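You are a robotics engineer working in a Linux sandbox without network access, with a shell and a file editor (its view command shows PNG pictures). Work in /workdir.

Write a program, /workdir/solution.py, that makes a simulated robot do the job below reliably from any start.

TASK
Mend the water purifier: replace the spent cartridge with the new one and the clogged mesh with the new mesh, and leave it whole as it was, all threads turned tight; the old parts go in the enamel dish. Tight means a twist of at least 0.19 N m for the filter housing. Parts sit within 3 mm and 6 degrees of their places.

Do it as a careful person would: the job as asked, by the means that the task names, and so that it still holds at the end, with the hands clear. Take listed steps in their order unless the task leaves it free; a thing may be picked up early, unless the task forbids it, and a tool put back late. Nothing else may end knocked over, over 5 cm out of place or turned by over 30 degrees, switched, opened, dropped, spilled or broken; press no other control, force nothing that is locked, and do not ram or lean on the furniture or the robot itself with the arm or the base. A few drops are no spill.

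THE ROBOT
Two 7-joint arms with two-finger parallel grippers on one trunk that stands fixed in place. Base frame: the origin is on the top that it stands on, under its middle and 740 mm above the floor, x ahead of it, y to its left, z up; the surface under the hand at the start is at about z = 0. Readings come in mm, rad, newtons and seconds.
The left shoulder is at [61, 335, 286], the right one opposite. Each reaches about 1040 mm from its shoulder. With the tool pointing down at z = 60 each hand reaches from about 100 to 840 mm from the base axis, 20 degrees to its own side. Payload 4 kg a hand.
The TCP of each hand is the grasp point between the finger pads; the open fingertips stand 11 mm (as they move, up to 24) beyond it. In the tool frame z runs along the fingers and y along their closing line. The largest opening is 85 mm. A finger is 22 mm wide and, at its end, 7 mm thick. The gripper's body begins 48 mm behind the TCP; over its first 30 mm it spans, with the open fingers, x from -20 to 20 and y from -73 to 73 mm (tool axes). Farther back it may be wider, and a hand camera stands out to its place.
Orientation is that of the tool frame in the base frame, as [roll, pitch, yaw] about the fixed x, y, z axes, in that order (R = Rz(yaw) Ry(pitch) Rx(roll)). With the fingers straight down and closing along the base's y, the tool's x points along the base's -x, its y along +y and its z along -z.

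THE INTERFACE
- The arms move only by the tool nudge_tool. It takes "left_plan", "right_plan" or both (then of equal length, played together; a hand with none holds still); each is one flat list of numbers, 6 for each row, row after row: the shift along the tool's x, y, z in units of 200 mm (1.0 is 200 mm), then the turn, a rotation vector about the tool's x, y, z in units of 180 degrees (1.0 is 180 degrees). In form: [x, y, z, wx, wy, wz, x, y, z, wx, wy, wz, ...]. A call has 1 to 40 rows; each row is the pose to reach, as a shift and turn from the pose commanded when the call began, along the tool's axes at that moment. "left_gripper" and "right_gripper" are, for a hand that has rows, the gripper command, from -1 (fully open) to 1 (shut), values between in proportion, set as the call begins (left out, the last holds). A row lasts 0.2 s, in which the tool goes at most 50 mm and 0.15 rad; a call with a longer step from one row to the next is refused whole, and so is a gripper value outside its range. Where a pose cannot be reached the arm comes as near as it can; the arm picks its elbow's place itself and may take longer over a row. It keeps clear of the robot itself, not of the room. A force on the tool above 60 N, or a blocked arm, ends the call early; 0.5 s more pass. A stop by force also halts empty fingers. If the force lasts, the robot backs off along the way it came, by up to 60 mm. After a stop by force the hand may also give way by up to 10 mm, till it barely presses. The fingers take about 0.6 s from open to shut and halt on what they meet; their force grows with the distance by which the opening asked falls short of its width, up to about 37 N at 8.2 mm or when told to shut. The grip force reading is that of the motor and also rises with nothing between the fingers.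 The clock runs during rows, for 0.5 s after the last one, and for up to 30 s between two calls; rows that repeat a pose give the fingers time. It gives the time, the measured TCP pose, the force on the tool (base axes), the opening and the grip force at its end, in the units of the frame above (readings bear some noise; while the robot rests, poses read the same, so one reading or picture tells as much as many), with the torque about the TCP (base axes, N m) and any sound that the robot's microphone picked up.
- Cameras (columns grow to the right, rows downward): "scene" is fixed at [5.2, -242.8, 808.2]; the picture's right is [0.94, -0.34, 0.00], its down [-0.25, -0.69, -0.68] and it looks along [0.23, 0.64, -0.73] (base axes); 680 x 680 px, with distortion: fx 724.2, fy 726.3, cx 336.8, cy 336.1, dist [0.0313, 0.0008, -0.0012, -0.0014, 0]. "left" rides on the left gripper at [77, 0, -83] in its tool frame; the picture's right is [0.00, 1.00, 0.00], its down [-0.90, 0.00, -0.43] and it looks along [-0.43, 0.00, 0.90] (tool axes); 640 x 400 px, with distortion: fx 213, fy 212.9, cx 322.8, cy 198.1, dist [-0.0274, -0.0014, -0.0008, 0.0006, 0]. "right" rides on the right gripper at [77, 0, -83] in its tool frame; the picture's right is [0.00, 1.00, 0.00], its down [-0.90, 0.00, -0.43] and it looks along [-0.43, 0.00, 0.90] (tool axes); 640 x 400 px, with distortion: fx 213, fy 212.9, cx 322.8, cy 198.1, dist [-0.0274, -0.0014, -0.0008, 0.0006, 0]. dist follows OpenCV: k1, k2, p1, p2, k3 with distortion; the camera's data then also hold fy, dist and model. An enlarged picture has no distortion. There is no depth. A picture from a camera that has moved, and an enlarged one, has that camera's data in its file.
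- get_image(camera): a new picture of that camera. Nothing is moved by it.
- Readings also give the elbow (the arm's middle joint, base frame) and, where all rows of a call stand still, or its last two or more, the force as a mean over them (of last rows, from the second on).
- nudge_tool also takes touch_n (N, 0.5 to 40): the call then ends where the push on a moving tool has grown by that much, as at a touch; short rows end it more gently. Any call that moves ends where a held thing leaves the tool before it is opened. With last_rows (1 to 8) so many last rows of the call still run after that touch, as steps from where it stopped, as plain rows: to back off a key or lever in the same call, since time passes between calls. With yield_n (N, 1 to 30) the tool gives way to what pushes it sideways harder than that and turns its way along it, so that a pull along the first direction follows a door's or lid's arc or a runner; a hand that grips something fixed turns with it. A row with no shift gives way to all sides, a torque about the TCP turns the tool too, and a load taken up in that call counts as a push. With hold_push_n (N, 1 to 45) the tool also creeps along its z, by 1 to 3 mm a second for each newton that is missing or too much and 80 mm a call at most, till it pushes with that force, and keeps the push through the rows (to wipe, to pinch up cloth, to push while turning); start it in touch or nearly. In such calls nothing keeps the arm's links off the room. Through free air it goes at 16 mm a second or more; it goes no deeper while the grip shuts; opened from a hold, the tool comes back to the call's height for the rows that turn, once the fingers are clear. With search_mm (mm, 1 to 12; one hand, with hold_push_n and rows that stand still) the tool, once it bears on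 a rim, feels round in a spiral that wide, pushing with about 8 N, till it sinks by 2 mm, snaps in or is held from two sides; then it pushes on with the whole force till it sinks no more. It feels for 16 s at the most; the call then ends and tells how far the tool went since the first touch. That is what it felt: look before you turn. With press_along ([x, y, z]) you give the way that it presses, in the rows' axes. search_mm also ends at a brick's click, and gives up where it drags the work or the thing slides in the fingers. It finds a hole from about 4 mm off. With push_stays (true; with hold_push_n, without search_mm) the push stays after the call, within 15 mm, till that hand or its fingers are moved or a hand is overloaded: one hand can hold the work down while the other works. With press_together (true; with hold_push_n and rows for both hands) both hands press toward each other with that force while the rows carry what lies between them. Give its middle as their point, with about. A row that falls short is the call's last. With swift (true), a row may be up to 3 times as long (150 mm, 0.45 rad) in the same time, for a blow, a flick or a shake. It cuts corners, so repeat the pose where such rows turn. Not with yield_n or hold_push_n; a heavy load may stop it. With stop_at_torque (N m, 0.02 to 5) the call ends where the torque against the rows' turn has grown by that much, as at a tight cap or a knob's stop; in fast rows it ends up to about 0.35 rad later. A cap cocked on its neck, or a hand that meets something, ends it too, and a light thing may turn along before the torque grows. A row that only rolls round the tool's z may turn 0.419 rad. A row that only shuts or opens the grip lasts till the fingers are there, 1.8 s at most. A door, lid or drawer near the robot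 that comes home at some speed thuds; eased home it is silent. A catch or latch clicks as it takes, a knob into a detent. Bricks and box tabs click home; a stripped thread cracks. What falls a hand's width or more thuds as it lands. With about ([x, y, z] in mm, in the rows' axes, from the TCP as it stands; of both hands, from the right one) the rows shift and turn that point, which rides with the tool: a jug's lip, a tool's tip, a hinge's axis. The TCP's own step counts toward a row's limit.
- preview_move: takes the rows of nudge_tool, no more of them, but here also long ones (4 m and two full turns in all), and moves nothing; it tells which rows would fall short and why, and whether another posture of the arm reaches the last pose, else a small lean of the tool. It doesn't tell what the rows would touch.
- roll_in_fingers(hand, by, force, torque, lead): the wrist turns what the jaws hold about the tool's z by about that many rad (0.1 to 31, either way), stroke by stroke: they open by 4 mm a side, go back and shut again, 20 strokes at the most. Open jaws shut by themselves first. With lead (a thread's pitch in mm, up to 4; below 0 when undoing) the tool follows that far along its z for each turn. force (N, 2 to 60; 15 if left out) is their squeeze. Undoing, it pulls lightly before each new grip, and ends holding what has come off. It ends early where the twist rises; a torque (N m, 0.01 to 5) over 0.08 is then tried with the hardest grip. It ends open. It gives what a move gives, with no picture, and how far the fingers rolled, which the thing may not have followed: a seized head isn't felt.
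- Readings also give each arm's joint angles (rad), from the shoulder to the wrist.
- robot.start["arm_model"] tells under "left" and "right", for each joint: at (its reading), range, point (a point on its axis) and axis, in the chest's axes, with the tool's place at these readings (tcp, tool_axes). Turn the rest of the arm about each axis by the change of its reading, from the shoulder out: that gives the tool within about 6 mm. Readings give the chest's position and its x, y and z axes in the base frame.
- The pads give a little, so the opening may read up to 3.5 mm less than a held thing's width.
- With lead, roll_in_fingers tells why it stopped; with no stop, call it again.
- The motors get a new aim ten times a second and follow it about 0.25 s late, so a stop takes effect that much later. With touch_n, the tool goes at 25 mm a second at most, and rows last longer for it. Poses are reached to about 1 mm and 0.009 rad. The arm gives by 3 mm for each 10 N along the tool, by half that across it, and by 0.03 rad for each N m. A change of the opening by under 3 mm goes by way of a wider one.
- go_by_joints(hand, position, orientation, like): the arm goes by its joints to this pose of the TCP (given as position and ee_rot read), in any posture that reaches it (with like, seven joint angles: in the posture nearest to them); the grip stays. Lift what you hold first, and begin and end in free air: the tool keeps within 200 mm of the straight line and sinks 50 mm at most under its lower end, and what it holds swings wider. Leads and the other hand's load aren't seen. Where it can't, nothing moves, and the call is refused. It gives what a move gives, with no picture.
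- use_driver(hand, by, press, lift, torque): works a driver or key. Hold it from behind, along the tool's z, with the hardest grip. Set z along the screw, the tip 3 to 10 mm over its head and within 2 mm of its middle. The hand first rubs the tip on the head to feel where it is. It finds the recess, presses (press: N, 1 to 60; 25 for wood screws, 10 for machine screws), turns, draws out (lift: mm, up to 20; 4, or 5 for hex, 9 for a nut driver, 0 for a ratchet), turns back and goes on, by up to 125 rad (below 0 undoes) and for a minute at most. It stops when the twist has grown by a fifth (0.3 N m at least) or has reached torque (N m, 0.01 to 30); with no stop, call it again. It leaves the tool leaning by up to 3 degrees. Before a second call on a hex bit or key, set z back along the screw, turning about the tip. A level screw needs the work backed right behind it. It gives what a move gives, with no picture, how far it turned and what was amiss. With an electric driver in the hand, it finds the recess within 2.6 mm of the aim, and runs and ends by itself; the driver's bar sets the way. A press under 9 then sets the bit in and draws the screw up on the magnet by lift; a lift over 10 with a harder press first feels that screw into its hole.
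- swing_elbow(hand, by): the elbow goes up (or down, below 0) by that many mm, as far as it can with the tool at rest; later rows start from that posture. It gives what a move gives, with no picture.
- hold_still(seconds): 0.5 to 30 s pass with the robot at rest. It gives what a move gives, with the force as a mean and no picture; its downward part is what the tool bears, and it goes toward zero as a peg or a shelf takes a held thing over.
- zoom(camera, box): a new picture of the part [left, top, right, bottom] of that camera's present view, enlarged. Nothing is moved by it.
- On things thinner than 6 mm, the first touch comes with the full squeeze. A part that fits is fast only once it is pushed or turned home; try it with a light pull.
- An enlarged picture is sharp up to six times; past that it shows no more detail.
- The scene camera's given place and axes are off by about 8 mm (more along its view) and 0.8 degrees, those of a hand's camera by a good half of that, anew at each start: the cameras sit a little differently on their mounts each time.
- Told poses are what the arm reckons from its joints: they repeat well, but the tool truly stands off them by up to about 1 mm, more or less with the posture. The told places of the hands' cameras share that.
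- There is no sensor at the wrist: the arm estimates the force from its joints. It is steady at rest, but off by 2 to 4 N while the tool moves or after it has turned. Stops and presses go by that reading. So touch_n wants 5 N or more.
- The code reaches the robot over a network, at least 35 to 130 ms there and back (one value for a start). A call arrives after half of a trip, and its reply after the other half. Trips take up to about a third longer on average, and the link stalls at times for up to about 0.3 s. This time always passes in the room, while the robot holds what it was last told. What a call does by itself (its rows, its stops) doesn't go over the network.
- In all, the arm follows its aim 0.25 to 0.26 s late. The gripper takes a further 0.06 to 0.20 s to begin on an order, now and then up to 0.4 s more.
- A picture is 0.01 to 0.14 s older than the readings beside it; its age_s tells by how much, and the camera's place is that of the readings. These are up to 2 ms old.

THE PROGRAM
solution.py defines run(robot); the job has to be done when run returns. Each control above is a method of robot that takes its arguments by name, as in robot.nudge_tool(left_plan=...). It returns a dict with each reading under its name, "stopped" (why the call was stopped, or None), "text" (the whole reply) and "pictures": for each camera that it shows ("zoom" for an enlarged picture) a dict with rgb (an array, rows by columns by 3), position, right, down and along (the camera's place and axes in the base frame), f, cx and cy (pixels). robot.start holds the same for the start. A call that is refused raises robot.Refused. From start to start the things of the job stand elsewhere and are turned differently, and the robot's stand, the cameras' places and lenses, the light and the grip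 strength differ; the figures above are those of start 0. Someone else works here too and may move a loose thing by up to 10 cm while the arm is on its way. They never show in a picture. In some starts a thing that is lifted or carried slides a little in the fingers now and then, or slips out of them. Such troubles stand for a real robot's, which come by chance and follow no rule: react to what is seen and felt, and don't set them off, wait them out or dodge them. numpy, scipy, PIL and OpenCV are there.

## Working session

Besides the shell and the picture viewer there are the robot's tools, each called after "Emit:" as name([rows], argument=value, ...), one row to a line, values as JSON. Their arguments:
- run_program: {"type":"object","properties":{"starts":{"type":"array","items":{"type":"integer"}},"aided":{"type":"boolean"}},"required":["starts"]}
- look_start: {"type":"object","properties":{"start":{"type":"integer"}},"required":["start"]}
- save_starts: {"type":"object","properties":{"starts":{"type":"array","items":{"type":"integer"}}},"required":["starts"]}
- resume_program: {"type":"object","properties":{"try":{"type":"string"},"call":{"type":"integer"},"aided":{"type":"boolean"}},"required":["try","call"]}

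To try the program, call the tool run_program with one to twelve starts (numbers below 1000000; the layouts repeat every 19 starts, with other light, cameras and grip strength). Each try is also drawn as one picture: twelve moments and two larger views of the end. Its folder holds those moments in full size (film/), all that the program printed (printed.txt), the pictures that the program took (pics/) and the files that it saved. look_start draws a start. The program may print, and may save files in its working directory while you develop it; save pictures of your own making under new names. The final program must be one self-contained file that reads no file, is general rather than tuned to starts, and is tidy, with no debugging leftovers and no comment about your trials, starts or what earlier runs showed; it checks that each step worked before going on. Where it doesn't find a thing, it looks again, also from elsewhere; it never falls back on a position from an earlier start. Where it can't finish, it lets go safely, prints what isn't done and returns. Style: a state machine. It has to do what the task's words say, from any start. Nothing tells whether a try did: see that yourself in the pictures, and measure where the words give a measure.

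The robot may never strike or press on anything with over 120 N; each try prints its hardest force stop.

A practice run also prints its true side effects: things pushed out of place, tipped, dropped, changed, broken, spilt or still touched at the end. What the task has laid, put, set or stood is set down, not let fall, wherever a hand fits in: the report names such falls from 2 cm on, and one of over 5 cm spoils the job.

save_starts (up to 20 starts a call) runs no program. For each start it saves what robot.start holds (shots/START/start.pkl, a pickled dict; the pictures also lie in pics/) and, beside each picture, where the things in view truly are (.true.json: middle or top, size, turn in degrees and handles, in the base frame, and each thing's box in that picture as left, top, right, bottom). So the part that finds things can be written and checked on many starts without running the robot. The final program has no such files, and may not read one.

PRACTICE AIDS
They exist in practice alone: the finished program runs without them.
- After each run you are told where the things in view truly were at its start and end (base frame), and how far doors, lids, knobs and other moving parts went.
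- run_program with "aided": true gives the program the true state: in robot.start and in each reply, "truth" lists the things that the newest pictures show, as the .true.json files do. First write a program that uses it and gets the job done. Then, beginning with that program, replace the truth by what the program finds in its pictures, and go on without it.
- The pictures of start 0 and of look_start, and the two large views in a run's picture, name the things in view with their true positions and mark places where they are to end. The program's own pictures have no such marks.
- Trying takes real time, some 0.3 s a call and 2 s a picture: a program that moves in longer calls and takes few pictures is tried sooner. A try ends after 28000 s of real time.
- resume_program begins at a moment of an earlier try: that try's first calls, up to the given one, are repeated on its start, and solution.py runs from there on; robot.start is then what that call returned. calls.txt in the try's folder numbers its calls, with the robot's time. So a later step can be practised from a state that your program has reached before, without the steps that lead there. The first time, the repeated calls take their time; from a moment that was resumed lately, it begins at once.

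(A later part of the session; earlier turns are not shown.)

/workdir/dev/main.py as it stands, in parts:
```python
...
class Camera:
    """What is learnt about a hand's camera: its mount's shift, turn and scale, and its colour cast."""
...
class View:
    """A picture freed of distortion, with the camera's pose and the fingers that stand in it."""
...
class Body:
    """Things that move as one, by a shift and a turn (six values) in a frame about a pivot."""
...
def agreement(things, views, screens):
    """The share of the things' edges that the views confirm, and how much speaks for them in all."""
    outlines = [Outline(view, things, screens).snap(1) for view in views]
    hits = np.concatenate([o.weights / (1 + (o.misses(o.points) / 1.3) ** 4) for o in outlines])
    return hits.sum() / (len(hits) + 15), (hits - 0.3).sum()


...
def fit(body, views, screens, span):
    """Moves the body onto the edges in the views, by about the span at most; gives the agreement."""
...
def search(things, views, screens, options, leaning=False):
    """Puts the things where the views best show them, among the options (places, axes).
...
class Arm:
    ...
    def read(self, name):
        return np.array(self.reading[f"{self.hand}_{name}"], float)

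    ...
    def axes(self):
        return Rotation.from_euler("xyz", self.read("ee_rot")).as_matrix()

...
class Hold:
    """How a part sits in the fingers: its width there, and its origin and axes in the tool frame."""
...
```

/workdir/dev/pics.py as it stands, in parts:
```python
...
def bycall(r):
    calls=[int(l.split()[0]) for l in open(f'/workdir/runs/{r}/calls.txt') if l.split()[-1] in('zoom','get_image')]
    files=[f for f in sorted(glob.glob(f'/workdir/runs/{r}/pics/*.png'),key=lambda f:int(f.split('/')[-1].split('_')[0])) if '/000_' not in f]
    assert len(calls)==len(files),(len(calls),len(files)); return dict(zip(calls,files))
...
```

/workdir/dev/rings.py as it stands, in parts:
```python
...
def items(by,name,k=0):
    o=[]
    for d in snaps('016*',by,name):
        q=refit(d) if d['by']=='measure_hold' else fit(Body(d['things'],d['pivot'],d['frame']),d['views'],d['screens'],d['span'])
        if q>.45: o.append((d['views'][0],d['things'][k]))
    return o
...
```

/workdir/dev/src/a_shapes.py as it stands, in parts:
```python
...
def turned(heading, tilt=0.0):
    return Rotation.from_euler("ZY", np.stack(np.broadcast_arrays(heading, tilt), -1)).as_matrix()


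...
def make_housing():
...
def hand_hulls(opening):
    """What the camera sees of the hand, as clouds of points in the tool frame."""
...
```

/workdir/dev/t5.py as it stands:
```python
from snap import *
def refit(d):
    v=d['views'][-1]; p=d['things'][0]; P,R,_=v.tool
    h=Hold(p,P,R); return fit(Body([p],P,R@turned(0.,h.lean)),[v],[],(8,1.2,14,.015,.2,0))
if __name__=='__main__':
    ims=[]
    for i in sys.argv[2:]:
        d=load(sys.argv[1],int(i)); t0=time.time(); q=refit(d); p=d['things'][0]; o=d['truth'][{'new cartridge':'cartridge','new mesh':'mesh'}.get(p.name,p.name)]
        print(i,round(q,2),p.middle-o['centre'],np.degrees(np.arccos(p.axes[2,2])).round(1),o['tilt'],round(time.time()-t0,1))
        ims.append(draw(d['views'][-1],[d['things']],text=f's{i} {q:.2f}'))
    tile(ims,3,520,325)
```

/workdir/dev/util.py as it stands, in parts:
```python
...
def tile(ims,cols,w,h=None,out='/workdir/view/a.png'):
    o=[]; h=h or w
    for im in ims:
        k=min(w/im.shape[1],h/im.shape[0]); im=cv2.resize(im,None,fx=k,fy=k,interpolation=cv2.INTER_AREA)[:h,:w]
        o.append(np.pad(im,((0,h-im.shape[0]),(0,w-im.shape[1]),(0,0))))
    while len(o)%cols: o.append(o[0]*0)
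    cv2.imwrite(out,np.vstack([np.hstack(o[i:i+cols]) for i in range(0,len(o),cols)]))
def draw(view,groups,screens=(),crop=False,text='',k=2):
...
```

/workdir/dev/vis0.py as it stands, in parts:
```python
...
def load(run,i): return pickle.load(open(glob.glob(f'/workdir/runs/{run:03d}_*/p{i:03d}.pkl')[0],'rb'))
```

```bash
cd /workdir; ls runs | tail -30; cat runs/024_start203/printed.txt; cat dev/pics.py; cat dev/stub_plain.py; cat dev/stub_faults.py; cat dev/wrap.py; cat dev/build.sh
```

```text
022_start136
022_start137
022_start138
022_start139
022_start140
023_start133
023_start136
023_start138
023_start141
023_start142
023_start143
023_start144
023_start145
024_start200
024_start201
024_start202
024_start203
024_start204
024_start205
024_start206
024_start207
024_start208
024_start209
024_start210
024_start211
025_start200
025_start203
025_start205
025_start208
026_start208
FETCH: things have been moved
SET_DOWN: the filter housing does not go down
SET_DOWN: the filter housing is not where it was
The housing took a twist of 0.55 N m.
The purifier is mended.
"""pics.py RUN call call ... : montage of the program's pictures by call number of calls.txt"""
from util import *
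def bycall(r):
    calls=[int(l.split()[0]) for l in open(f'/workdir/runs/{r}/calls.txt') if l.split()[-1] in('zoom','get_image')]
    files=[f for f in sorted(glob.glob(f'/workdir/runs/{r}/pics/*.png'),key=lambda f:int(f.split('/')[-1].split('_')[0])) if '/000_' not in f]
    assert len(calls)==len(files),(len(calls),len(files)); return dict(zip(calls,files))
if __name__=='__main__':
    B=bycall(sys.argv[1]); ims=[]
    for a in sys.argv[2:]:
        lo,hi=(map(int,a.split('-')) if '-' in a else (int(a),int(a)))
        for c in B:
            if lo<=c<=hi: im=cv2.imread(B[c]); cv2.putText(im,str(c),(5,25),0,.9,(0,255,255),2); ims.append(im)
    n=len(ims); c=1 if n==1 else 2 if n<=4 else 3 if n<=9 else 4; w={1:1100,2:700,3:520,4:400}[c]; tile(ims,c,w,int(w*.625))
import sys
sys.path.insert(0, '/workdir/dev')
import wrap
def run(robot):
    wrap.run(robot)
import sys, os
sys.path.insert(0, '/workdir/dev')
import wrap
def run(robot):
    wrap.M.MOST_SETBACKS = 14
    wrap.M.MOST_SECONDS = 2200
    wrap.run(robot, hook=wrap.faults(int(os.getcwd().split('start')[1])))
"""dev wrapper: logs calls, fits and truth; saves snapshots"""
import resource, sys, time, pickle, copy, traceback, os, shutil
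import numpy as np, cv2
sys.path.insert(0,'/workdir/dev')
import main as M
from scipy.spatial.transform import Rotation as Rot
NAMES={'new cartridge':'cartridge','new mesh':'mesh','leaflet':'water purifier leaflet','purifier':'purifier foot'}
f=lambda v,d=1:'['+','.join(f'{a:.{d}f}' for a in v)+']'
class Robot:
    def __init__(s,r,log): s.r=r; s.start=r.start; s.Refused=r.Refused; s.log=log; s.n=0; s.truth={}; s.t=0; s.note(r.start); s.job=None
    def note(s,r):
        s.t=r.get('t',s.t)
        for o in r.get('truth') or []:
            if 'centre' in o: s.truth[o['name']]=dict(o,n=s.n)
    def __getattr__(s,name):
        def call(**k):
            s.n+=1
            try: r=getattr(s.r,name)(**k)
            except s.r.Refused as e: s.log(f'#{s.n} {name} REFUSED {str(e)[:300]}'); raise
            s.note(r); h=s.job.arm.hand if s.job else 'right'
            ex={a:b for a,b in r.items() if not(a.startswith(('left_','right_','chest','stopped ','stops so')) or a in('text','pictures','truth','t') or 'joints allow' in a) and b is not None}
            if name=='preview_move':
                if any('fall short' in a for a in r): s.log(f'#{s.n} preview SHORT {str(ex)[:400]}')
            elif h+'_position' in r:
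                R=Rot.from_euler('xyz',r[h+'_ee_rot']).as_matrix(); o={a.replace(h+'_',''):(len(b)//6 if a.endswith('plan') else round(b,2)) for a,b in k.items() if a.endswith('plan') or isinstance(b,(int,float))}
                s.log(f"  #{s.n} {name[:5]} {str(o).replace(' ','').replace(chr(39),'')} {f(r[h+'_position'])} h{np.arctan2(R[0,1],-R[1,1]):.3f} l{np.arctan2(-R[2,0],-R[2,2]):.3f} F{f(r.get(h+'_mean force',r[h+'_wrist_force']))} Tz{r[h+'_wrist_torque'][2]} w{r[h+'_grip_width']} g{r[h+'_gripper_force']:.0f} q3 {r[h+'_joint angles'][2]:.2f} "+(str(ex).replace("the force on the tool changed by as much as was asked; the commanded pose now lies on the row's line, as far along as the tool got",'touch')[:300] if ex else ''))
            return r
        return call
def slim(v):
    v=copy.copy(v); v.slopes={}; v.likenesses={}; v.__dict__.pop('clear',None); v.rgb=None; return v
def instrument(robot):
    out=open('log.txt','w'); t0=time.time(); os.makedirs('snap',exist_ok=True); shutil.copy('/workdir/dev/main.py','main_used.py')
    def log(x): out.write(f'{rb.t:5.0f} {x}\n'); out.flush()
    rb=Robot(robot,log); count=[0,0]; depth=[0]
    def err(t):
        o=rb.truth.get(NAMES.get(t.name,t.name))
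        if not o: return ''
        m=t.world([20,2.5,56]) if t.name=='purifier' else t.middle
        return f" err{f(m-o['centre'])} tilt{o['tilt']}"+(f" yaw{o['yaw']:.0f}" if not isinstance(t,M.Part) else '')+('' if o['n']==rb.n else '(old)')
    def desc(t): return f"{t.name} {f(t.place)} "+(f"ax{f(t.axes[:,2],3)}" if isinstance(t,M.Part) else f"yaw{np.degrees(M.bearing(t.axes[:,0])):.1f}")+err(t)
    def snap(kind,**k):
        count[0]+=1; k['views']=[slim(v) for v in k['views']]; pickle.dump(dict(k,kind=kind,truth=rb.truth,n=rb.n),open(f'snap/s{count[0]:03d}.pkl','wb')); return count[0]
    look=M.Arm.look
    def look2(self,*a,**k):
        v=look(self,*a,**k); count[1]+=1; v.file=f'v{count[1]:03d}.png'; v.tool=(self.place,self.axes,self.opening); cv2.imwrite('snap/'+v.file,v.rgb[:,:,::-1]); return v
    M.Arm.look=look2
    st=lambda things:[(t.name,t.place.copy(),t.axes.copy()) for t in things]
    fit,search,cal=M.fit,M.search,M.calibrate
    def fit2(body,views,screens,span):
        if depth[0]: return fit(body,views,screens,span)
        i=snap('fit',things=st(body.things),pivot=body.pivot,frame=body.frame,views=views,screens=st(screens),span=span,by=sys._getframe(1).f_code.co_name); p=body.things[0].place
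        q=fit(body,views,screens,span); log(f's{i} {sys._getframe(1).f_code.co_name} {views[-1].file[:4]} q{q:.2f} d{f((body.things[0].place-p)@body.frame)} '+desc(body.things[0])+(' | '+body.things[-1].name+err(body.things[-1]) if len(body.things)>1 else '')); return q
    def search2(things,views,screens,*options):
        i=snap('search',things=st(things),views=views,screens=st(screens)); depth[0]+=1; t=time.time()
        q=search(things,views,screens,*options); depth[0]-=1; log(f's{i} SEARCH {len(views)} views to {views[-1].file[:4]} q{f(q,2)} {time.time()-t:.0f}s '+desc(things[0])); return q
    def cal2(camera,things,views,screens):
        i=snap('cal',things=st(things),views=views,screens=st(screens)); depth[0]+=1
        q=cal(camera,things,views,screens); depth[0]-=1; log(f's{i} CAL {len(views)} q{q:.2f} {f(camera.error*[1,1,1,1e3,1e3,1e3,1e3])} '+desc(things[-1])); return q
    M.fit,M.search,M.calibrate=fit2,search2,cal2
    pick,deliver=M.Planner.pick,M.Planner.deliver
    def pick2(self,*a,**k):
        g,w=pick(self,*a,**k); log(f'PLAN grip h{g.handle.height} d{g.handle.depth} lean{g.lean} cost{g.cost:.1f} {f(g.pose,2)}' if g else 'PLAN no grip'); return g,w
    def deliver2(self,*a,**k):
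        d,w=deliver(self,*a,**k); log(f'PLAN deliver final{d.final} tilt{d.tilt:.2f} cost{d.cost:.1f} {f(d.pose,2)}'); return d,w
    M.Planner.pick,M.Planner.deliver=pick2,deliver2
    for s in M.State:
        n=s.name.lower()
        if hasattr(M.Job,n) and n!='choose':
            def mk(fn,n):
                def g(self):
                    log(f'== {n.upper()} {self.part.name if self.part else ""} (after call {rb.n}, real {time.time()-t0:.0f}s cpu {time.process_time():.0f}s {resource.getrusage(0).ru_maxrss//1000}MB)')
                    r=[(o,o.robot) for o in (self,self.arm,self.idle)]; ov=self.table.overviews
                    for o,_ in r: o.robot=None
                    self.table.overviews=[slim(v) for v in ov]; pickle.dump(self,open(f'snap/job{rb.n:04d}_{n}.pkl','wb')); self.table.overviews=ov
                    for o,x in r: o.robot=x
                    try: return fn(self)
                    except M.Setback as e: log(f'!! SETBACK {e}'); raise
                return g
            setattr(M.Job,n,mk(getattr(M.Job,n),n))
    return rb,log
def run(robot,job_file=None,state=None,hook=None):
    rb,log=instrument(robot)
    try:
        if job_file:
            job=pickle.load(open(job_file,'rb')); r=robot.hold_still(seconds=.5)
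            for o in (job,job.arm,job.idle): o.robot=rb
            job.arm.reading=job.idle.reading=r; job.arm.sync()
            for v in job.table.overviews: v.rgb=cv2.imread(os.path.dirname(job_file)+'/'+v.file)[:,:,::-1].copy()
            first=[state or 'CHOOSE']; prep=M.Job.prepare
            M.Job.prepare=lambda self:M.State[first.pop()] if first else prep(self)
        else: job=M.Job(rb)
        rb.job=job
        if hook: hook(job,rb,log)
        job.run(); log('END '+str(job.undone()))
    except Exception: log('CRASH '+traceback.format_exc())
    print(' '*3000)

def dropper(which,height=110):
    """lets go of the parts at the given (name, nth regular lift) during the lift"""
    def hook(job,rb,log):
        lift=M.Job.lift; todo=set(which)
        def lift2(self):
            t=self.table; key=self.part.name+('' if self.part not in (t.housing,t.retainer) else ' on' if self.due else ' off')
            if key in todo:
                todo.discard(key); a=self.arm; a.sync(); a.go(M.shifted(a.pose,height*M.UP),step=12); log(f'!! DROP {key}'); a.jaws(85); a.jaws(0)
                raise M.Setback('the held thing left the tool')
            lift(self)
        M.Job.lift=lift2
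    return hook
LIFTS=['filter housing off','retainer off','clogged mesh','spent cartridge','new cartridge','new mesh','retainer on','filter housing on']

def faults(seed,drops=2,shifts=2):
    """random mid-carry drops and shifts of the belief (as if things had been moved after the last look)"""
    def hook(job,rb,log):
        rng=np.random.default_rng(seed); t=job.table
        key=lambda:job.part.name+('' if job.part not in (t.housing,t.retainer) else ' on' if job.due else ' off')
        D=set(rng.choice(LIFTS,drops,replace=False))
        S=set(rng.choice(['fetch new cartridge','fetch new mesh','fetch retainer on','fetch filter housing on','fetch spent cartridge','put clogged mesh','put spent cartridge','put new cartridge','put new mesh','put retainer on','put filter housing on','reach'],shifts,replace=False))
        log(f'!! FAULTS {sorted(map(str,D))} {sorted(map(str,S))}')
        def shift(things):
            for _ in range(200):
                d=M.toward(rng.uniform(0,6.28))*rng.uniform(15,100)
                pts=np.vstack([x.world(l.corners) for x in things for l in x.solids])+d+[0,0,3]
                if t.gap(pts,things).min()>25 : break
            else: d=d/np.linalg.norm(d)*15
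            for x in things: x.place=x.place+d
            log(f'!! SHIFT {things[0].name} {f(d)}'); return d
        travel=M.Arm.travel
        def travel2(a,way):
            if job.hold and sys._getframe(1).f_code.co_name=='carry' and key() in D:
                D.discard(key()); k=int(rng.integers(1,max(2,len(way)-1))); travel(a,way[:k]); a.play(way[k:k+3] if k<len(way) else way[-1:],rest=0,**{a.hand+'_gripper':-1.0}); log(f'!! DROP {key()} at {f(way[k-1][:3])}'); a.jaws(0)
                raise M.Setback('the held thing left the tool')
            travel(a,way)
        M.Arm.travel=travel2
        descend=M.Job.descend
        def descend2(self,part,pose):
            by=sys._getframe(1).f_code.co_name; k='reach' if by=='reach_housing' else by+' '+key()
            if k in S:
                S.discard(k); pose[:3]+=shift(t.purifier if part in t.mounted else [part])
            descend(self,part,pose)
        M.Job.descend=descend2
        put=M.Job.set_down
        def put2(self):
            if 'put '+key() in S and self.delivery.final:
                S.discard('put '+key()); d=shift(t.purifier if self.part in t.wanted else [t.dish]+[p for p in t.worn if t.in_dish(p)])
                self.delivery=self.delivery._replace(spot=self.delivery.spot+d)
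            return put(self)
        M.Job.set_down=put2
    return hook
#!/bin/sh
cat /workdir/dev/src/*.py > /workdir/dev/main.py
```

```bash
cd /workdir; grep -rh -i "left the\|leaves\|slip" runs/025_*/log.txt | cut -c1-400 | head -20
```

```text
  524   #322 nudge {plan:16} [344.1,155.2,208.5] h0.981 l0.005 F[1.7,-0.4,0.2] Tz0.0 w0.0 g34 q3 -0.18 {'stopped': 'stopped in row 11 (right hand): the held thing left the tool; the commanded pose is now the measured one'}
  524 !! SETBACK stopped in row 11 (right hand): the held thing left the tool; the commanded pose is now the measured one
  305   #155 nudge {plan:35,touch_n:7} [62.9,173.4,88.9] h0.789 l-0.010 F[0.0,-1.2,-0.5] Tz0.19 w0.0 g31 q3 -0.21 {'stopped': 'stopped in row 24 (right hand): the held thing left the tool; the commanded pose is now the measured one'}
  308 !! SETBACK the retainer has slipped out
  296   #149 nudge {plan:34,touch_n:7} [66.3,135.9,104.3] h2.752 l-0.001 F[0.5,0.4,-0.9] Tz-0.06 w0.0 g21 q3 -0.06 {'stopped': 'stopped in row 20 (right hand): the held thing left the tool; the commanded pose is now the measured one', 'heard': 'thud'}
  300 !! SETBACK the retainer has slipped out
```

```bash
cd /workdir; grep -n "zoom\|get_image" runs/024_start203/calls.txt | awk '{print $0}' | tail -50; ls runs/024_start203
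```

```text
325:325 562.6 s zoom
328:328 565.1 s zoom
332:332 568.6 s get_image
333:333 569.1 s zoom
336:336 572.7 s get_image
343:343 585.7 s zoom
346:346 587.8 s zoom
347:347 588.2 s get_image
348:348 588.5 s zoom
351:351 592.4 s zoom
352:352 592.7 s get_image
358:358 601.7 s zoom
365:365 610.0 s zoom
372:372 618.4 s zoom
379:379 626.8 s zoom
387:387 636.5 s zoom
393:393 643.2 s zoom
400:400 651.5 s zoom
407:407 662.6 s get_image
410:410 665.5 s get_image
413:413 667.9 s get_image
417:417 674.7 s get_image
418:418 682.8 s zoom
421:421 685.1 s zoom
422:422 685.4 s get_image
425:425 695.1 s zoom
426:426 695.3 s get_image
431:431 701.9 s zoom
434:434 705.0 s zoom
441:441 716.6 s get_image
444:444 719.5 s get_image
447:447 721.9 s get_image
451:451 726.9 s get_image
457:457 752.8 s get_image
458:458 753.1 s zoom
461:461 759.6 s get_image
466:466 770.4 s zoom
470:470 779.6 s zoom
471:471 779.9 s get_image
472:472 780.0 s zoom
475:475 783.2 s zoom
476:476 783.5 s get_image
482:482 798.3 s zoom
485:485 801.5 s zoom
491:491 812.5 s get_image
492:492 813.1 s zoom
495:495 816.8 s get_image
583:583 979.7 s get_image
584:584 980.2 s zoom
589:589 990.1 s get_image
calls.txt
film
film.png
pics
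printed.txt
solution.py
```

```bash
cd /workdir; sed -n 336,360p runs/024_start203/calls.txt; cd dev; python pics.py 024_start203 343-379
```

```text
336 572.7 s get_image
337 576.5 s nudge_tool
338 577.7 s nudge_tool
339 578.9 s nudge_tool
340 580.1 s nudge_tool
341 581.8 s nudge_tool
342 585.6 s nudge_tool
343 585.7 s zoom
344 586.1 s preview_move
345 587.7 s nudge_tool
346 587.8 s zoom
347 588.2 s get_image
348 588.5 s zoom
349 590.6 s nudge_tool
350 592.3 s nudge_tool
351 592.4 s zoom
352 592.7 s get_image
353 594.1 s nudge_tool
354 595.4 s nudge_tool
355 596.5 s nudge_tool
356 600.1 s nudge_tool
357 601.6 s nudge_tool
358 601.7 s zoom
359 603.1 s nudge_tool
360 604.4 s nudge_tool
```

View /workdir/view/a.png

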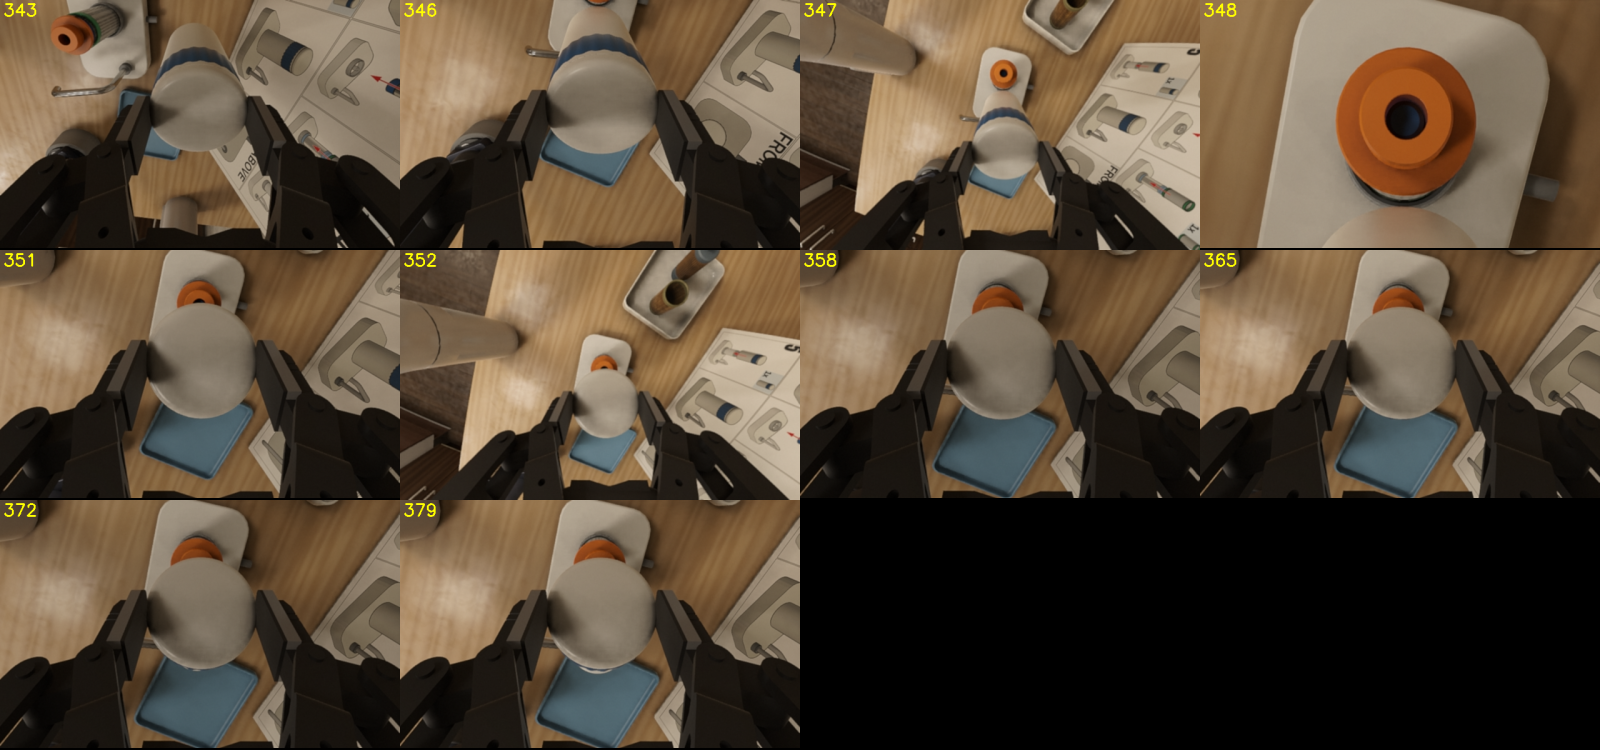

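```bash
cd /workdir/dev; cat util.py; ls ../runs/024_start203/pics | tail -5; python - <<'E'
from pics import *
B=bycall('024_start203'); print(B[346]); print(open(B[346].replace('.png','.json')).read())
E
python pics.py 024_start203 343 346 466 470 475 482
```

```text
import sys; sys.path.insert(0,'/workdir/dev')
import main as M, numpy as np, cv2, pickle, glob, time
from main import *
np.set_printoptions(precision=2,suppress=True,linewidth=170)
def tile(ims,cols,w,h=None,out='/workdir/view/a.png'):
    o=[]; h=h or w
    for im in ims:
        k=min(w/im.shape[1],h/im.shape[0]); im=cv2.resize(im,None,fx=k,fy=k,interpolation=cv2.INTER_AREA)[:h,:w]
        o.append(np.pad(im,((0,h-im.shape[0]),(0,w-im.shape[1]),(0,0))))
    while len(o)%cols: o.append(o[0]*0)
    cv2.imwrite(out,np.vstack([np.hstack(o[i:i+cols]) for i in range(0,len(o),cols)]))
def draw(view,groups,screens=(),crop=False,text='',k=2):
    im=view.rgb[:,:,::-1].copy(); im[~view.clear,2]=np.maximum(im[~view.clear,2],70)
    im=cv2.resize(im,None,fx=k,fy=k,interpolation=cv2.INTER_CUBIC); allp=[]
    for g in groups:
        o=Outline(view,g,[s for s in screens if s not in g]); px=o.spots.copy(); o.snap(1); allp+=list(px)
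        for q,a,b in zip(px,o.misses(o.points),o.weights):
            cv2.circle(im,tuple(np.round((q+.5)*k-.5).astype(int)),1,(0,255,0) if b>.3 and abs(a)<1.3 else (0,0,255),-1)
    if crop and allp:
        px=np.array(allp); lo=np.maximum(px.min(0)*k-30,0).astype(int); hi=(px.max(0)*k+30).astype(int); im=im[lo[1]:hi[1],lo[0]:hi[0]].copy()
    cv2.putText(im,text,(5,28),0,.9,(0,255,255),2)
    return im
def old_view(f,cam,hand='right'):
    d=pickle.load(open(f,'rb')); r=d['read']; R=Rotation.from_euler('xyz',r[hand+'_ee_rot']).as_matrix(); b=hand_balls(r[hand+'_grip_width']); b=b[b[:,2]>-80]
    v=View(d['pic'],cam,np.c_[b[:,:3]@R.T+r[hand+'_position'],b[:,3]]); v.truth={o['name']:o for o in d['truth'] if 'centre' in o}; v.tool=(np.array(r[hand+'_position']),R); return v
630_right.png
631_zoom.json
631_zoom.png
636_right.json
636_right.png
/workdir/runs/024_start203/pics/383_zoom.png
{"position": [269.3, 149.3, 359.9], "right": [0.9223, -0.3863, -0.0014], "down": [-0.3762, -0.8992, 0.2232], "along": [-0.0875, -0.2054, -0.9747], "f": 351.9, "cx": 312.9, "cy": 98.1, "age_s": 0.023}
```

View /workdir/view/a.png

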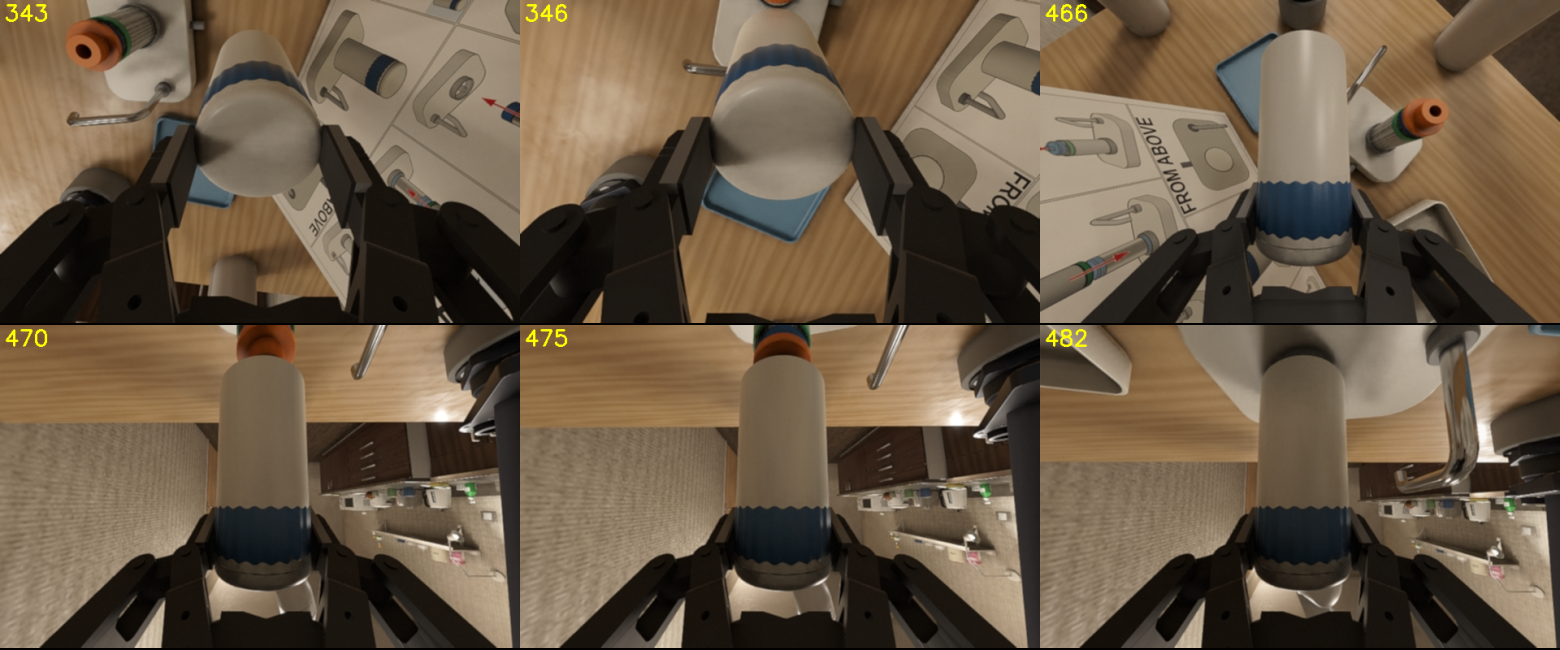

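```bash
cd /workdir/dev; cat > /tmp/m.py <<'E'
from pics import *
import json
R='024_start203'; B=bycall(R)
# mount of the camera from the start picture
import pickle,os
def pic(f):
    d=json.load(open(f.replace('.png','.json'))); d['rgb']=cv2.imread(f)[:,:,::-1].copy(); return d
print([ (c,os.path.basename(f)) for c,f in B.items()][:30])
cam=Camera()
Mt=np.array([[0,1,0],[-0.9,0,-0.43],[-0.43,0,0.9]]); Mt=Rotation.from_matrix(Mt.T).as_matrix()
def view(c,w=58):
    p=pic(B[c]); A=Rotation.from_matrix(np.array([p['right'],p['down'],p['along']]).T).as_matrix()@Mt.T
    P=np.array(p['position'])-A@[77,0,-83]
    return View(p,cam,P+hand_hulls(w)@A.T),P,A
ims=[]
for c in [k for k in B if 85<k<125 and 'zoom' in B[k]][:3]+[343,346,351,358,379]:
    v,P,A=view(c); best=[]
    for lean in np.arange(-1.2,1.21,0.3):
      for h in (100,118):
        part=make_housing(); part.axes=A@np.diag([1,-1,-1])@turned(0.0,-lean); part.place=P-h*part.axes[:,2]
        hold=Hold(part,60,P,A)
        q=fit(Body([part],P,A@turned(0.0,hold.lean)),[v],[],(8,1.2,14,.015,.2,0)); H=Hold(part,60,P,A)
        best.append((q,agreement([part],[v],[])[1],lean,h,H.lean,H.height,H.offset,part))
    b0=[b for b in best if abs(b[2])<.01 and b[3]==100][0]
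    best.sort(key=lambda b:-b[0])
    print(c,P,'from nominal',np.round(b0[:6],2)); [print('    ',np.round(b[:6],2),b[6]) for b in best[:3]]
    ims.append(draw(v,[[best[0][-1]]],text=str(c)))
tile(ims,3,520,325)
E
python - < /tmp/m.py
```

```text
[(7, '009_right.png'), (10, '013_right.png'), (13, '016_right.png'), (17, '021_right.png'), (21, '026_right.png'), (24, '029_right.png'), (27, '033_zoom.png'), (30, '036_zoom.png'), (33, '040_zoom.png'), (36, '043_zoom.png'), (40, '048_zoom.png'), (43, '051_zoom.png'), (46, '055_zoom.png'), (49, '058_zoom.png'), (53, '063_right.png'), (54, '064_zoom.png'), (57, '067_right.png'), (109, '130_right.png'), (111, '132_zoom.png'), (114, '136_zoom.png'), (115, '137_right.png'), (118, '140_zoom.png'), (119, '141_right.png'), (122, '145_zoom.png'), (125, '148_zoom.png'), (129, '152_right.png'), (130, '153_zoom.png'), (133, '157_right.png'), (138, '162_zoom.png'), (141, '165_zoom.png')]
111 [278.33 172.22 256.62] from nominal [  0.8  133.59   0.   100.     0.01  93.97]
     [  0.8  133.59   0.   100.     0.01  93.97] [ 7.53  3.52 93.89]
     [  0.45  15.08  -0.6  100.    -0.54  99.73] [-56.22   0.76  82.59]
     [  0.45  48.05   0.   118.     0.03 100.15] [ 6.53  3.24 99.98]
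114 [353.3   36.82 257.25] from nominal [  0.71 104.97   0.   100.     0.    91.5 ]
     [  0.71 104.97   0.   100.     0.    91.5 ] [ 7.81  3.38 91.49]
     [  0.54  66.79   0.3  100.     0.03  95.5 ] [ 7.21  3.33 95.3 ]
     [  0.5   62.     0.3  118.     0.03 101.47] [  6.21   2.74 101.3 ]
118 [383.97  81.44 112.87] from nominal [  0.79 130.39   0.   100.     0.01  93.63]
     [  0.79 130.37   0.3  100.     0.01  93.66] [ 7.69  3.51 93.59]
     [  0.79 130.39   0.   100.     0.01  93.63] [ 7.68  3.53 93.56]
     [  0.5   65.19   0.   118.     0.03 102.61] [  6.07   2.7  102.45]
343 [386.29  83.18 257.43] from nominal [  0.46  54.8    0.   100.    -0.02 116.43]
     [  0.79 164.69   0.   118.     0.   128.88] [  4.33   0.84 128.9 ]
     [  0.79 166.06   0.3  118.     0.   128.88] [  4.35   0.85 128.9 ]
     [  0.46  54.8    0.   100.    -0.02 116.43] [  5.92   0.65 116.58]
346 [247.16  96.8  262.06] from nominal [  0.32  10.22   0.   100.    -0.26 112.06]
     [  0.78 166.54   0.   118.     0.   128.81] [  4.26   0.83 128.85]
     [  0.78 165.34   0.3  118.     0.   128.79] [  4.44   0.91 128.82]
     [  0.44  28.2   -0.3  118.    -0.39 134.95] [-42.86   2.03 128.29]
351 [277.37 169.44 250.55] from nominal [  0.28  -1.05   0.   100.    -0.18  93.85]
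     [  0.65  50.79  -0.6  118.    -0.57 125.73] [-60.05   3.28 110.89]
     [  0.63  55.99  -0.3  118.    -0.4  125.08] [-41.66   3.53 118.15]
     [  0.37  27.52   0.3  100.     0.36 117.44] [ 31.84   2.55 113.49]
358 [278.68 170.37 218.28] from nominal [  0.3    4.22   0.   100.    -0.19  88.42]
     [  0.74  66.78  -0.6  118.    -0.52 128.74] [-57.87   3.77 115.22]
     [  0.64  60.    -0.3  118.    -0.42 127.37] [-46.03   3.41 118.89]
     [  0.45  45.55   0.   118.    -0.21 125.49] [-23.25   3.01 123.34]
379 [278.32 172.69 216.3 ] from nominal [  0.27  -1.64   0.   100.    -0.19  91.16]
     [  0.65  53.62  -0.6  118.    -0.63 130.61] [-69.42   3.24 110.98]
     [  0.44  41.3    0.   118.    -0.26 127.51] [-30.36   3.27 123.85]
     [  0.43  35.87  -0.3  118.    -0.33 129.16] [-38.5    2.4  123.35]
```

View /workdir/view/a.png

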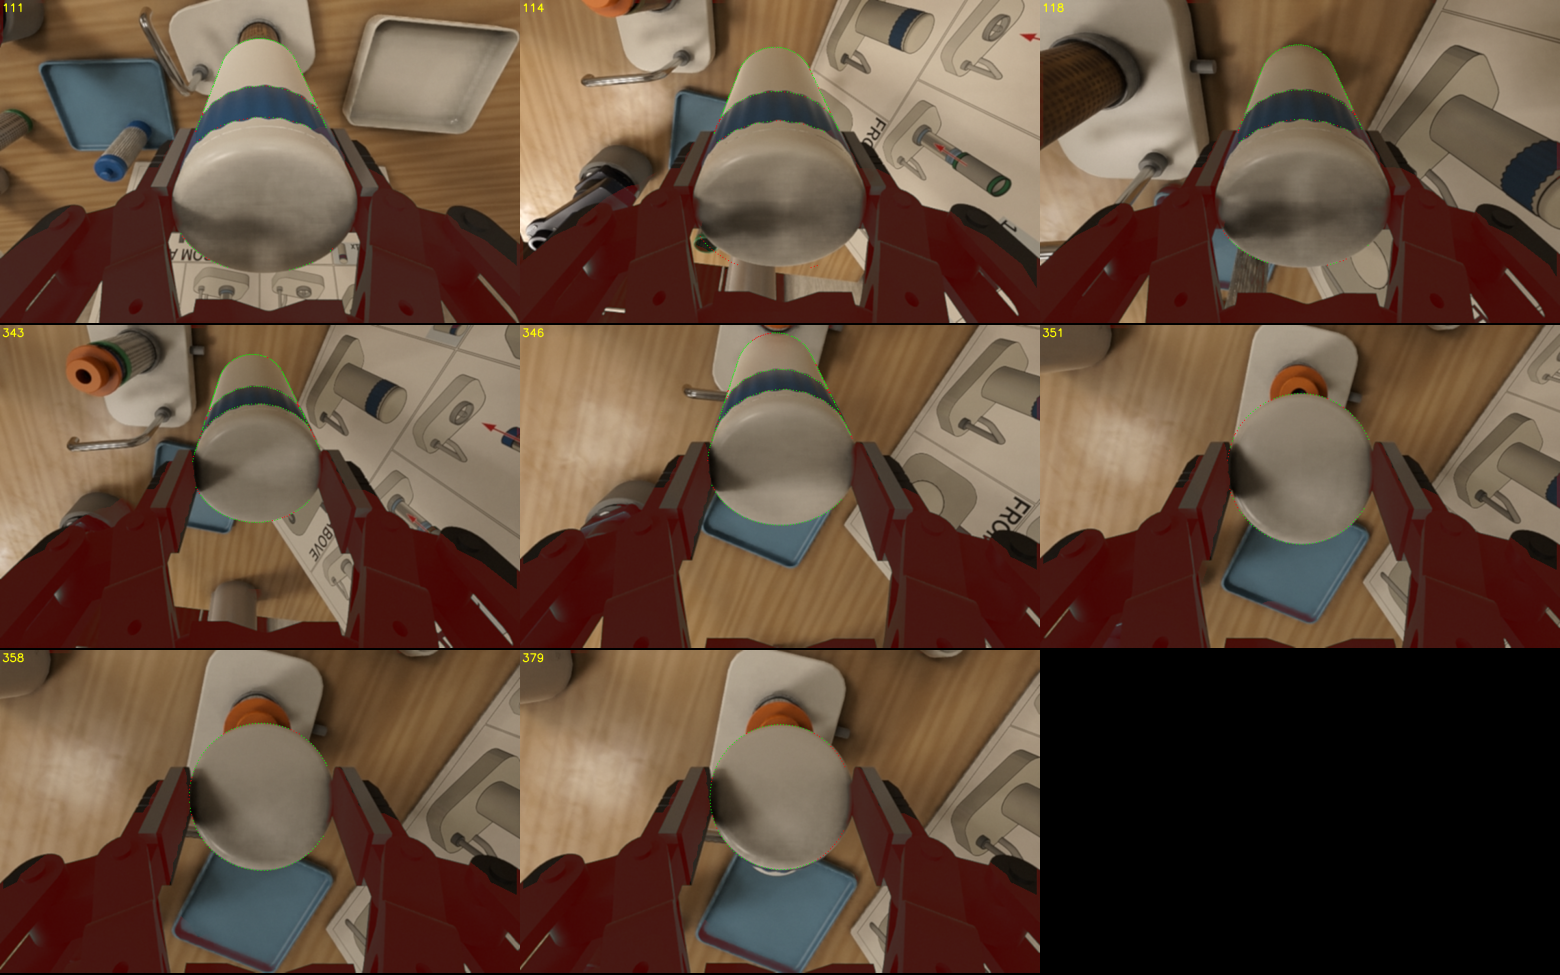

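```bash
cd /workdir/dev; cat bench.py; cat snap.py; grep -h "measure_hold" ../runs/02[1235]_*/log.txt | python -c "
import sys,re,collections,numpy as np
D=collections.defaultdict(list)
for l in sys.stdin:
    m=re.search(r'q([\d.]+) d\[([^\]]*)\] ([a-z ]+) \[',l); D[m[3]].append((float(m[1]),*map(float,m[2].split(','))))
for k,v in D.items():
    v=np.array(v); print(k,len(v),np.percentile(v[:,0],[0,1,5,25,50,75,100]).round(2),'big moves',v[abs(v[:,1:]).max(1)>4].round(2).tolist())
"; nproc; free -m
```

```text
"""rerun logged fits with the present code and compare with the truth: bench.py glob by [perturb]"""
from t5 import *
import re,collections
N={'new cartridge':'cartridge','new mesh':'mesh'}
rng=np.random.default_rng(0); out=collections.defaultdict(list); by=sys.argv[2]; amp=float(sys.argv[3]) if len(sys.argv)>3 else 0; t0=time.time()
for r in sorted(glob.glob('/workdir/runs/'+sys.argv[1])):
    for l in open(r+'/log.txt'):
        m=re.match(r'\s*\d+ s(\d+) (\w+) ',l)
        if not m or m[2]!=by or '(old)' in l or 'err' not in l: continue
        d=load(r,int(m[1])); p=d['things'][0]; v=d['views'][-1]
        if by=='measure_hold':
            if amp: P,R,_=v.tool; Body([p],P,R@turned(0.,Hold(p,P,R).lean)).put(rng.uniform(-1,1,6)*[6,1,12,.01,.15,0]*amp)
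            q=refit(d)
        else:
            b=Body(d['things'],d['pivot'],d['frame']); b.put(rng.uniform(-1,1,6)*d['span']*amp); q=fit(Body(d['things'],d['pivot'],d['frame']),d['views'],d['screens'],d['span'])
        o=d['truth'][{**N,'purifier':'purifier foot','leaflet':'water purifier leaflet'}.get(p.name,p.name)]
        e=(p.world([20,1.5,56]) if p.name=='purifier' else p.middle)-o['centre']; et=np.degrees(np.arccos(min(p.axes[2,2],1)))-o['tilt']
        out[d['things'][-1].name].append([q,*e,et])
        if q<.4 or np.linalg.norm(e)>(3.2 if by!='refresh' else 7) or abs(et)>2.5: print(r[14:],m[1],d['things'][-1].name,round(q,2),e,round(et,1))
for k,a in out.items(): a=np.array(a); print(f'{k:16}',len(a),'q',np.percentile(a[:,0],[0,50]),'mean',a[:,1:].mean(0),'sd',a[:,1:].std(0))
print(time.time()-t0)
"""load fit snapshots of a run"""
from util import *
import os
def run_dir(r): return r if r.startswith('/') else f'/workdir/runs/{r}'
def load(r,i):
    d=pickle.load(open(f'{run_dir(r)}/snap/s{i:03d}.pkl','rb'))
    for v in d['views']: v.rgb=cv2.imread(f'{run_dir(r)}/snap/{v.file}')[:,:,::-1].copy(); v.fingers=v.tool[0]+hand_hulls(v.tool[2])@v.tool[1].T
    t=Table(make_stand([np.array([60,330,286.]),np.array([60,-330,286.])],np.array([320,340,690.])))
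    by={x.name:x for x in [t.stand,t.wall,t.leaflet,t.foot,t.neck,t.dish,t.tray,*t.wanted,*t.worn]}
    for k in ('screens','things'):
        for n,p,a in d[k]: by[n].place,by[n].axes=p,a
        d[k]=[by[n] for n,_,_ in d[k]]
    d['table']=t; return d
def show(r,i,crop=False):
    d=load(r,i)
    if d['kind']=='fit': q=fit(Body(d['things'],d['pivot'],d['frame']),d['views'],d['screens'],d['span'])
    else: q=0
    return draw(d['views'][-1],[d['things']],d['screens'],crop=crop,text=f's{i} {q:.2f}')
if __name__=='__main__':
    r=sys.argv[1]; ims=[]
    for a in sys.argv[2:]:
        if a[0]=='v': im=cv2.imread(f'{run_dir(r)}/snap/v{int(a[1:]):03d}.png'); cv2.putText(im,a,(5,20),0,.6,(0,255,255),2); ims.append(im)
        else: ims.append(show(r,int(a)))
    n=len(ims); c=1 if n==1 else 2 if n<=4 else 3; w={1:1100,2:700,3:520}[c]
    tile(ims,c,w,int(w*.625))
filter housing 398 [0.25 0.26 0.28 0.4  0.74 0.77 0.86] big moves [[0.51, 2.3, 1.8, 15.8], [0.79, -2.7, -0.4, 10.3], [0.74, -0.0, -0.8, 10.0], [0.29, 4.8, -0.5, 0.5], [0.32, -6.5, 1.4, -2.3], [0.28, -9.8, 0.1, -3.0], [0.29, 16.7, -0.0, 2.8], [0.27, 16.6, 0.1, 2.8], [0.27, -13.2, -0.2, -3.7], [0.28, 9.4, -1.3, 1.6], [0.27, -19.5, 1.9, -6.7], [0.35, 7.8, 1.7, 1.2], [0.31, -13.4, 0.9, -3.6], [0.33, 8.4, 2.0, 1.4], [0.3, -16.1, 0.5, -4.3], [0.33, -31.1, -1.9, 3.8], [0.3, -12.7, 1.1, -3.7], [0.31, -13.5, 0.4, -3.8], [0.26, -8.0, 1.5, -2.5], [0.33, -6.6, -1.0, -2.5], [0.3, -9.9, 0.2, -2.7], [0.28, 17.2, -0.1, 2.9], [0.29, -10.5, 0.3, -3.0], [0.32, -15.5, 3.1, -5.4], [0.29, 16.3, -0.2, 2.6], [0.26, -7.8, 1.4, -2.5], [0.32, -13.1, 1.2, -3.7], [0.31, -11.3, 1.2, -3.3], [0.3, -19.4, 1.1, -6.1], [0.32, -9.4, 0.7, -2.8], [0.32, -14.0, 0.8, -3.9], [0.31, -12.5, 1.1, -3.5], [0.3, 8.9, 1.9, 1.5], [0.32, 7.9, 2.0, 1.4], [0.26, 12.2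, 1.9, 2.2], [0.32, -15.5, 0.2, -5.0], [0.33, -13.1, 0.4, -4.0], [0.29, -10.2, 0.1, -3.1], [0.3, 17.2, -1.2, 3.0], [0.27, 17.8, -0.1, 2.9], [0.3, -10.7, -0.7, -3.0], [0.29, 16.6, 0.1, 2.5], [0.27, -18.8, 1.3, -7.1], [0.32, -14.3, 0.7, -4.2], [0.32, -12.6, 0.9, -3.6], [0.32, -12.1, 1.3, -3.5], [0.3, -11.8, 0.7, -3.6], [0.3, -11.6, 0.6, -3.7], [0.31, -13.6, 0.5, -4.1], [0.26, 24.8, 1.7, -19.2], [0.34, -10.4, 1.0, -3.5], [0.32, -6.7, 1.9, -2.2], [0.29, -8.2, -0.6, -2.6], [0.28, -10.1, -0.9, -2.8], [0.27, -14.3, -1.3, -4.2], [0.25, -5.8, 1.1, -1.8], [0.34, -5.4, 1.5, -1.7], [0.3, -10.9, 0.0, -3.3], [0.32, -12.0, 1.4, -3.5], [0.31, -13.8, 0.6, -4.0], [0.34, -13.8, 0.5, -3.9], [0.32, -12.9, 0.4, -3.9], [0.31, -11.8, 0.9, -3.5], [0.3, 13.6, 1.2, 2.4], [0.26, -10.9, 1.8, -3.5], [0.31, 4.1, -1.1, 0.6], [0.32, -7.5, 1.5, -2.5], [0.28, 16.5, -0.5, 2.9], [0.3, 17.0, -0.9, 2.6], [0.28, 17.9, 0.2, 2.7], [0.28, 16.8, -0.2, 2.8], [0.3, -11.9, 0.2, -3.6], [0.25, -5.6, 1.4, -1.8], [0.34, 4.4, 2.3, 0.3], [0.36, -5.7, 1.9, -1.7], [0.31, -15.2, -0.5, -4.6], [0.31, -12.9, 0.9, -3.7], [0.29, -13.3, 0.1, -3.8], [0.3, -14.3, 0.5, -4.1], [0.31, -11.1, 0.9, -3.4], [0.32, 6.6, 2.4, 0.9], [0.84, -0.3, 0.3, 4.3]]
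retainer 264 [0.54 0.58 0.65 0.73 0.75 0.78 0.83] big moves []
clogged mesh 150 [0.6  0.6  0.62 0.67 0.7  0.72 0.79] big moves [[0.69, -1.0, -0.3, -4.1]]
spent cartridge 134 [0.62 0.62 0.65 0.68 0.72 0.75 0.81] big moves [[0.71, 0.7, -0.9, 7.0], [0.64, -0.7, -0.7, 6.0]]
new cartridge 165 [0.6  0.62 0.64 0.68 0.71 0.73 0.81] big moves [[0.66, -4.5, -0.8, 22.2], [0.76, -4.5, -0.5, -1.3], [0.72, -0.4, 0.1, 5.1]]
new mesh 143 [0.59 0.6  0.64 0.69 0.72 0.75 0.86] big moves [[0.63, -5.6, 0.2, -7.8], [0.78, 0.3, 0.1, 9.8], [0.64, -6.7, 0.0, -8.8], [0.79, -0.1, -0.0, 8.7], [0.72, 0.3, 0.2, 7.7], [0.65, -0.5, 0.4, -8.3]]
2
               total        used        free      shared  buff/cache   available
Mem:            3984         388        3430          13         425        3595
Swap:              0           0           0
```

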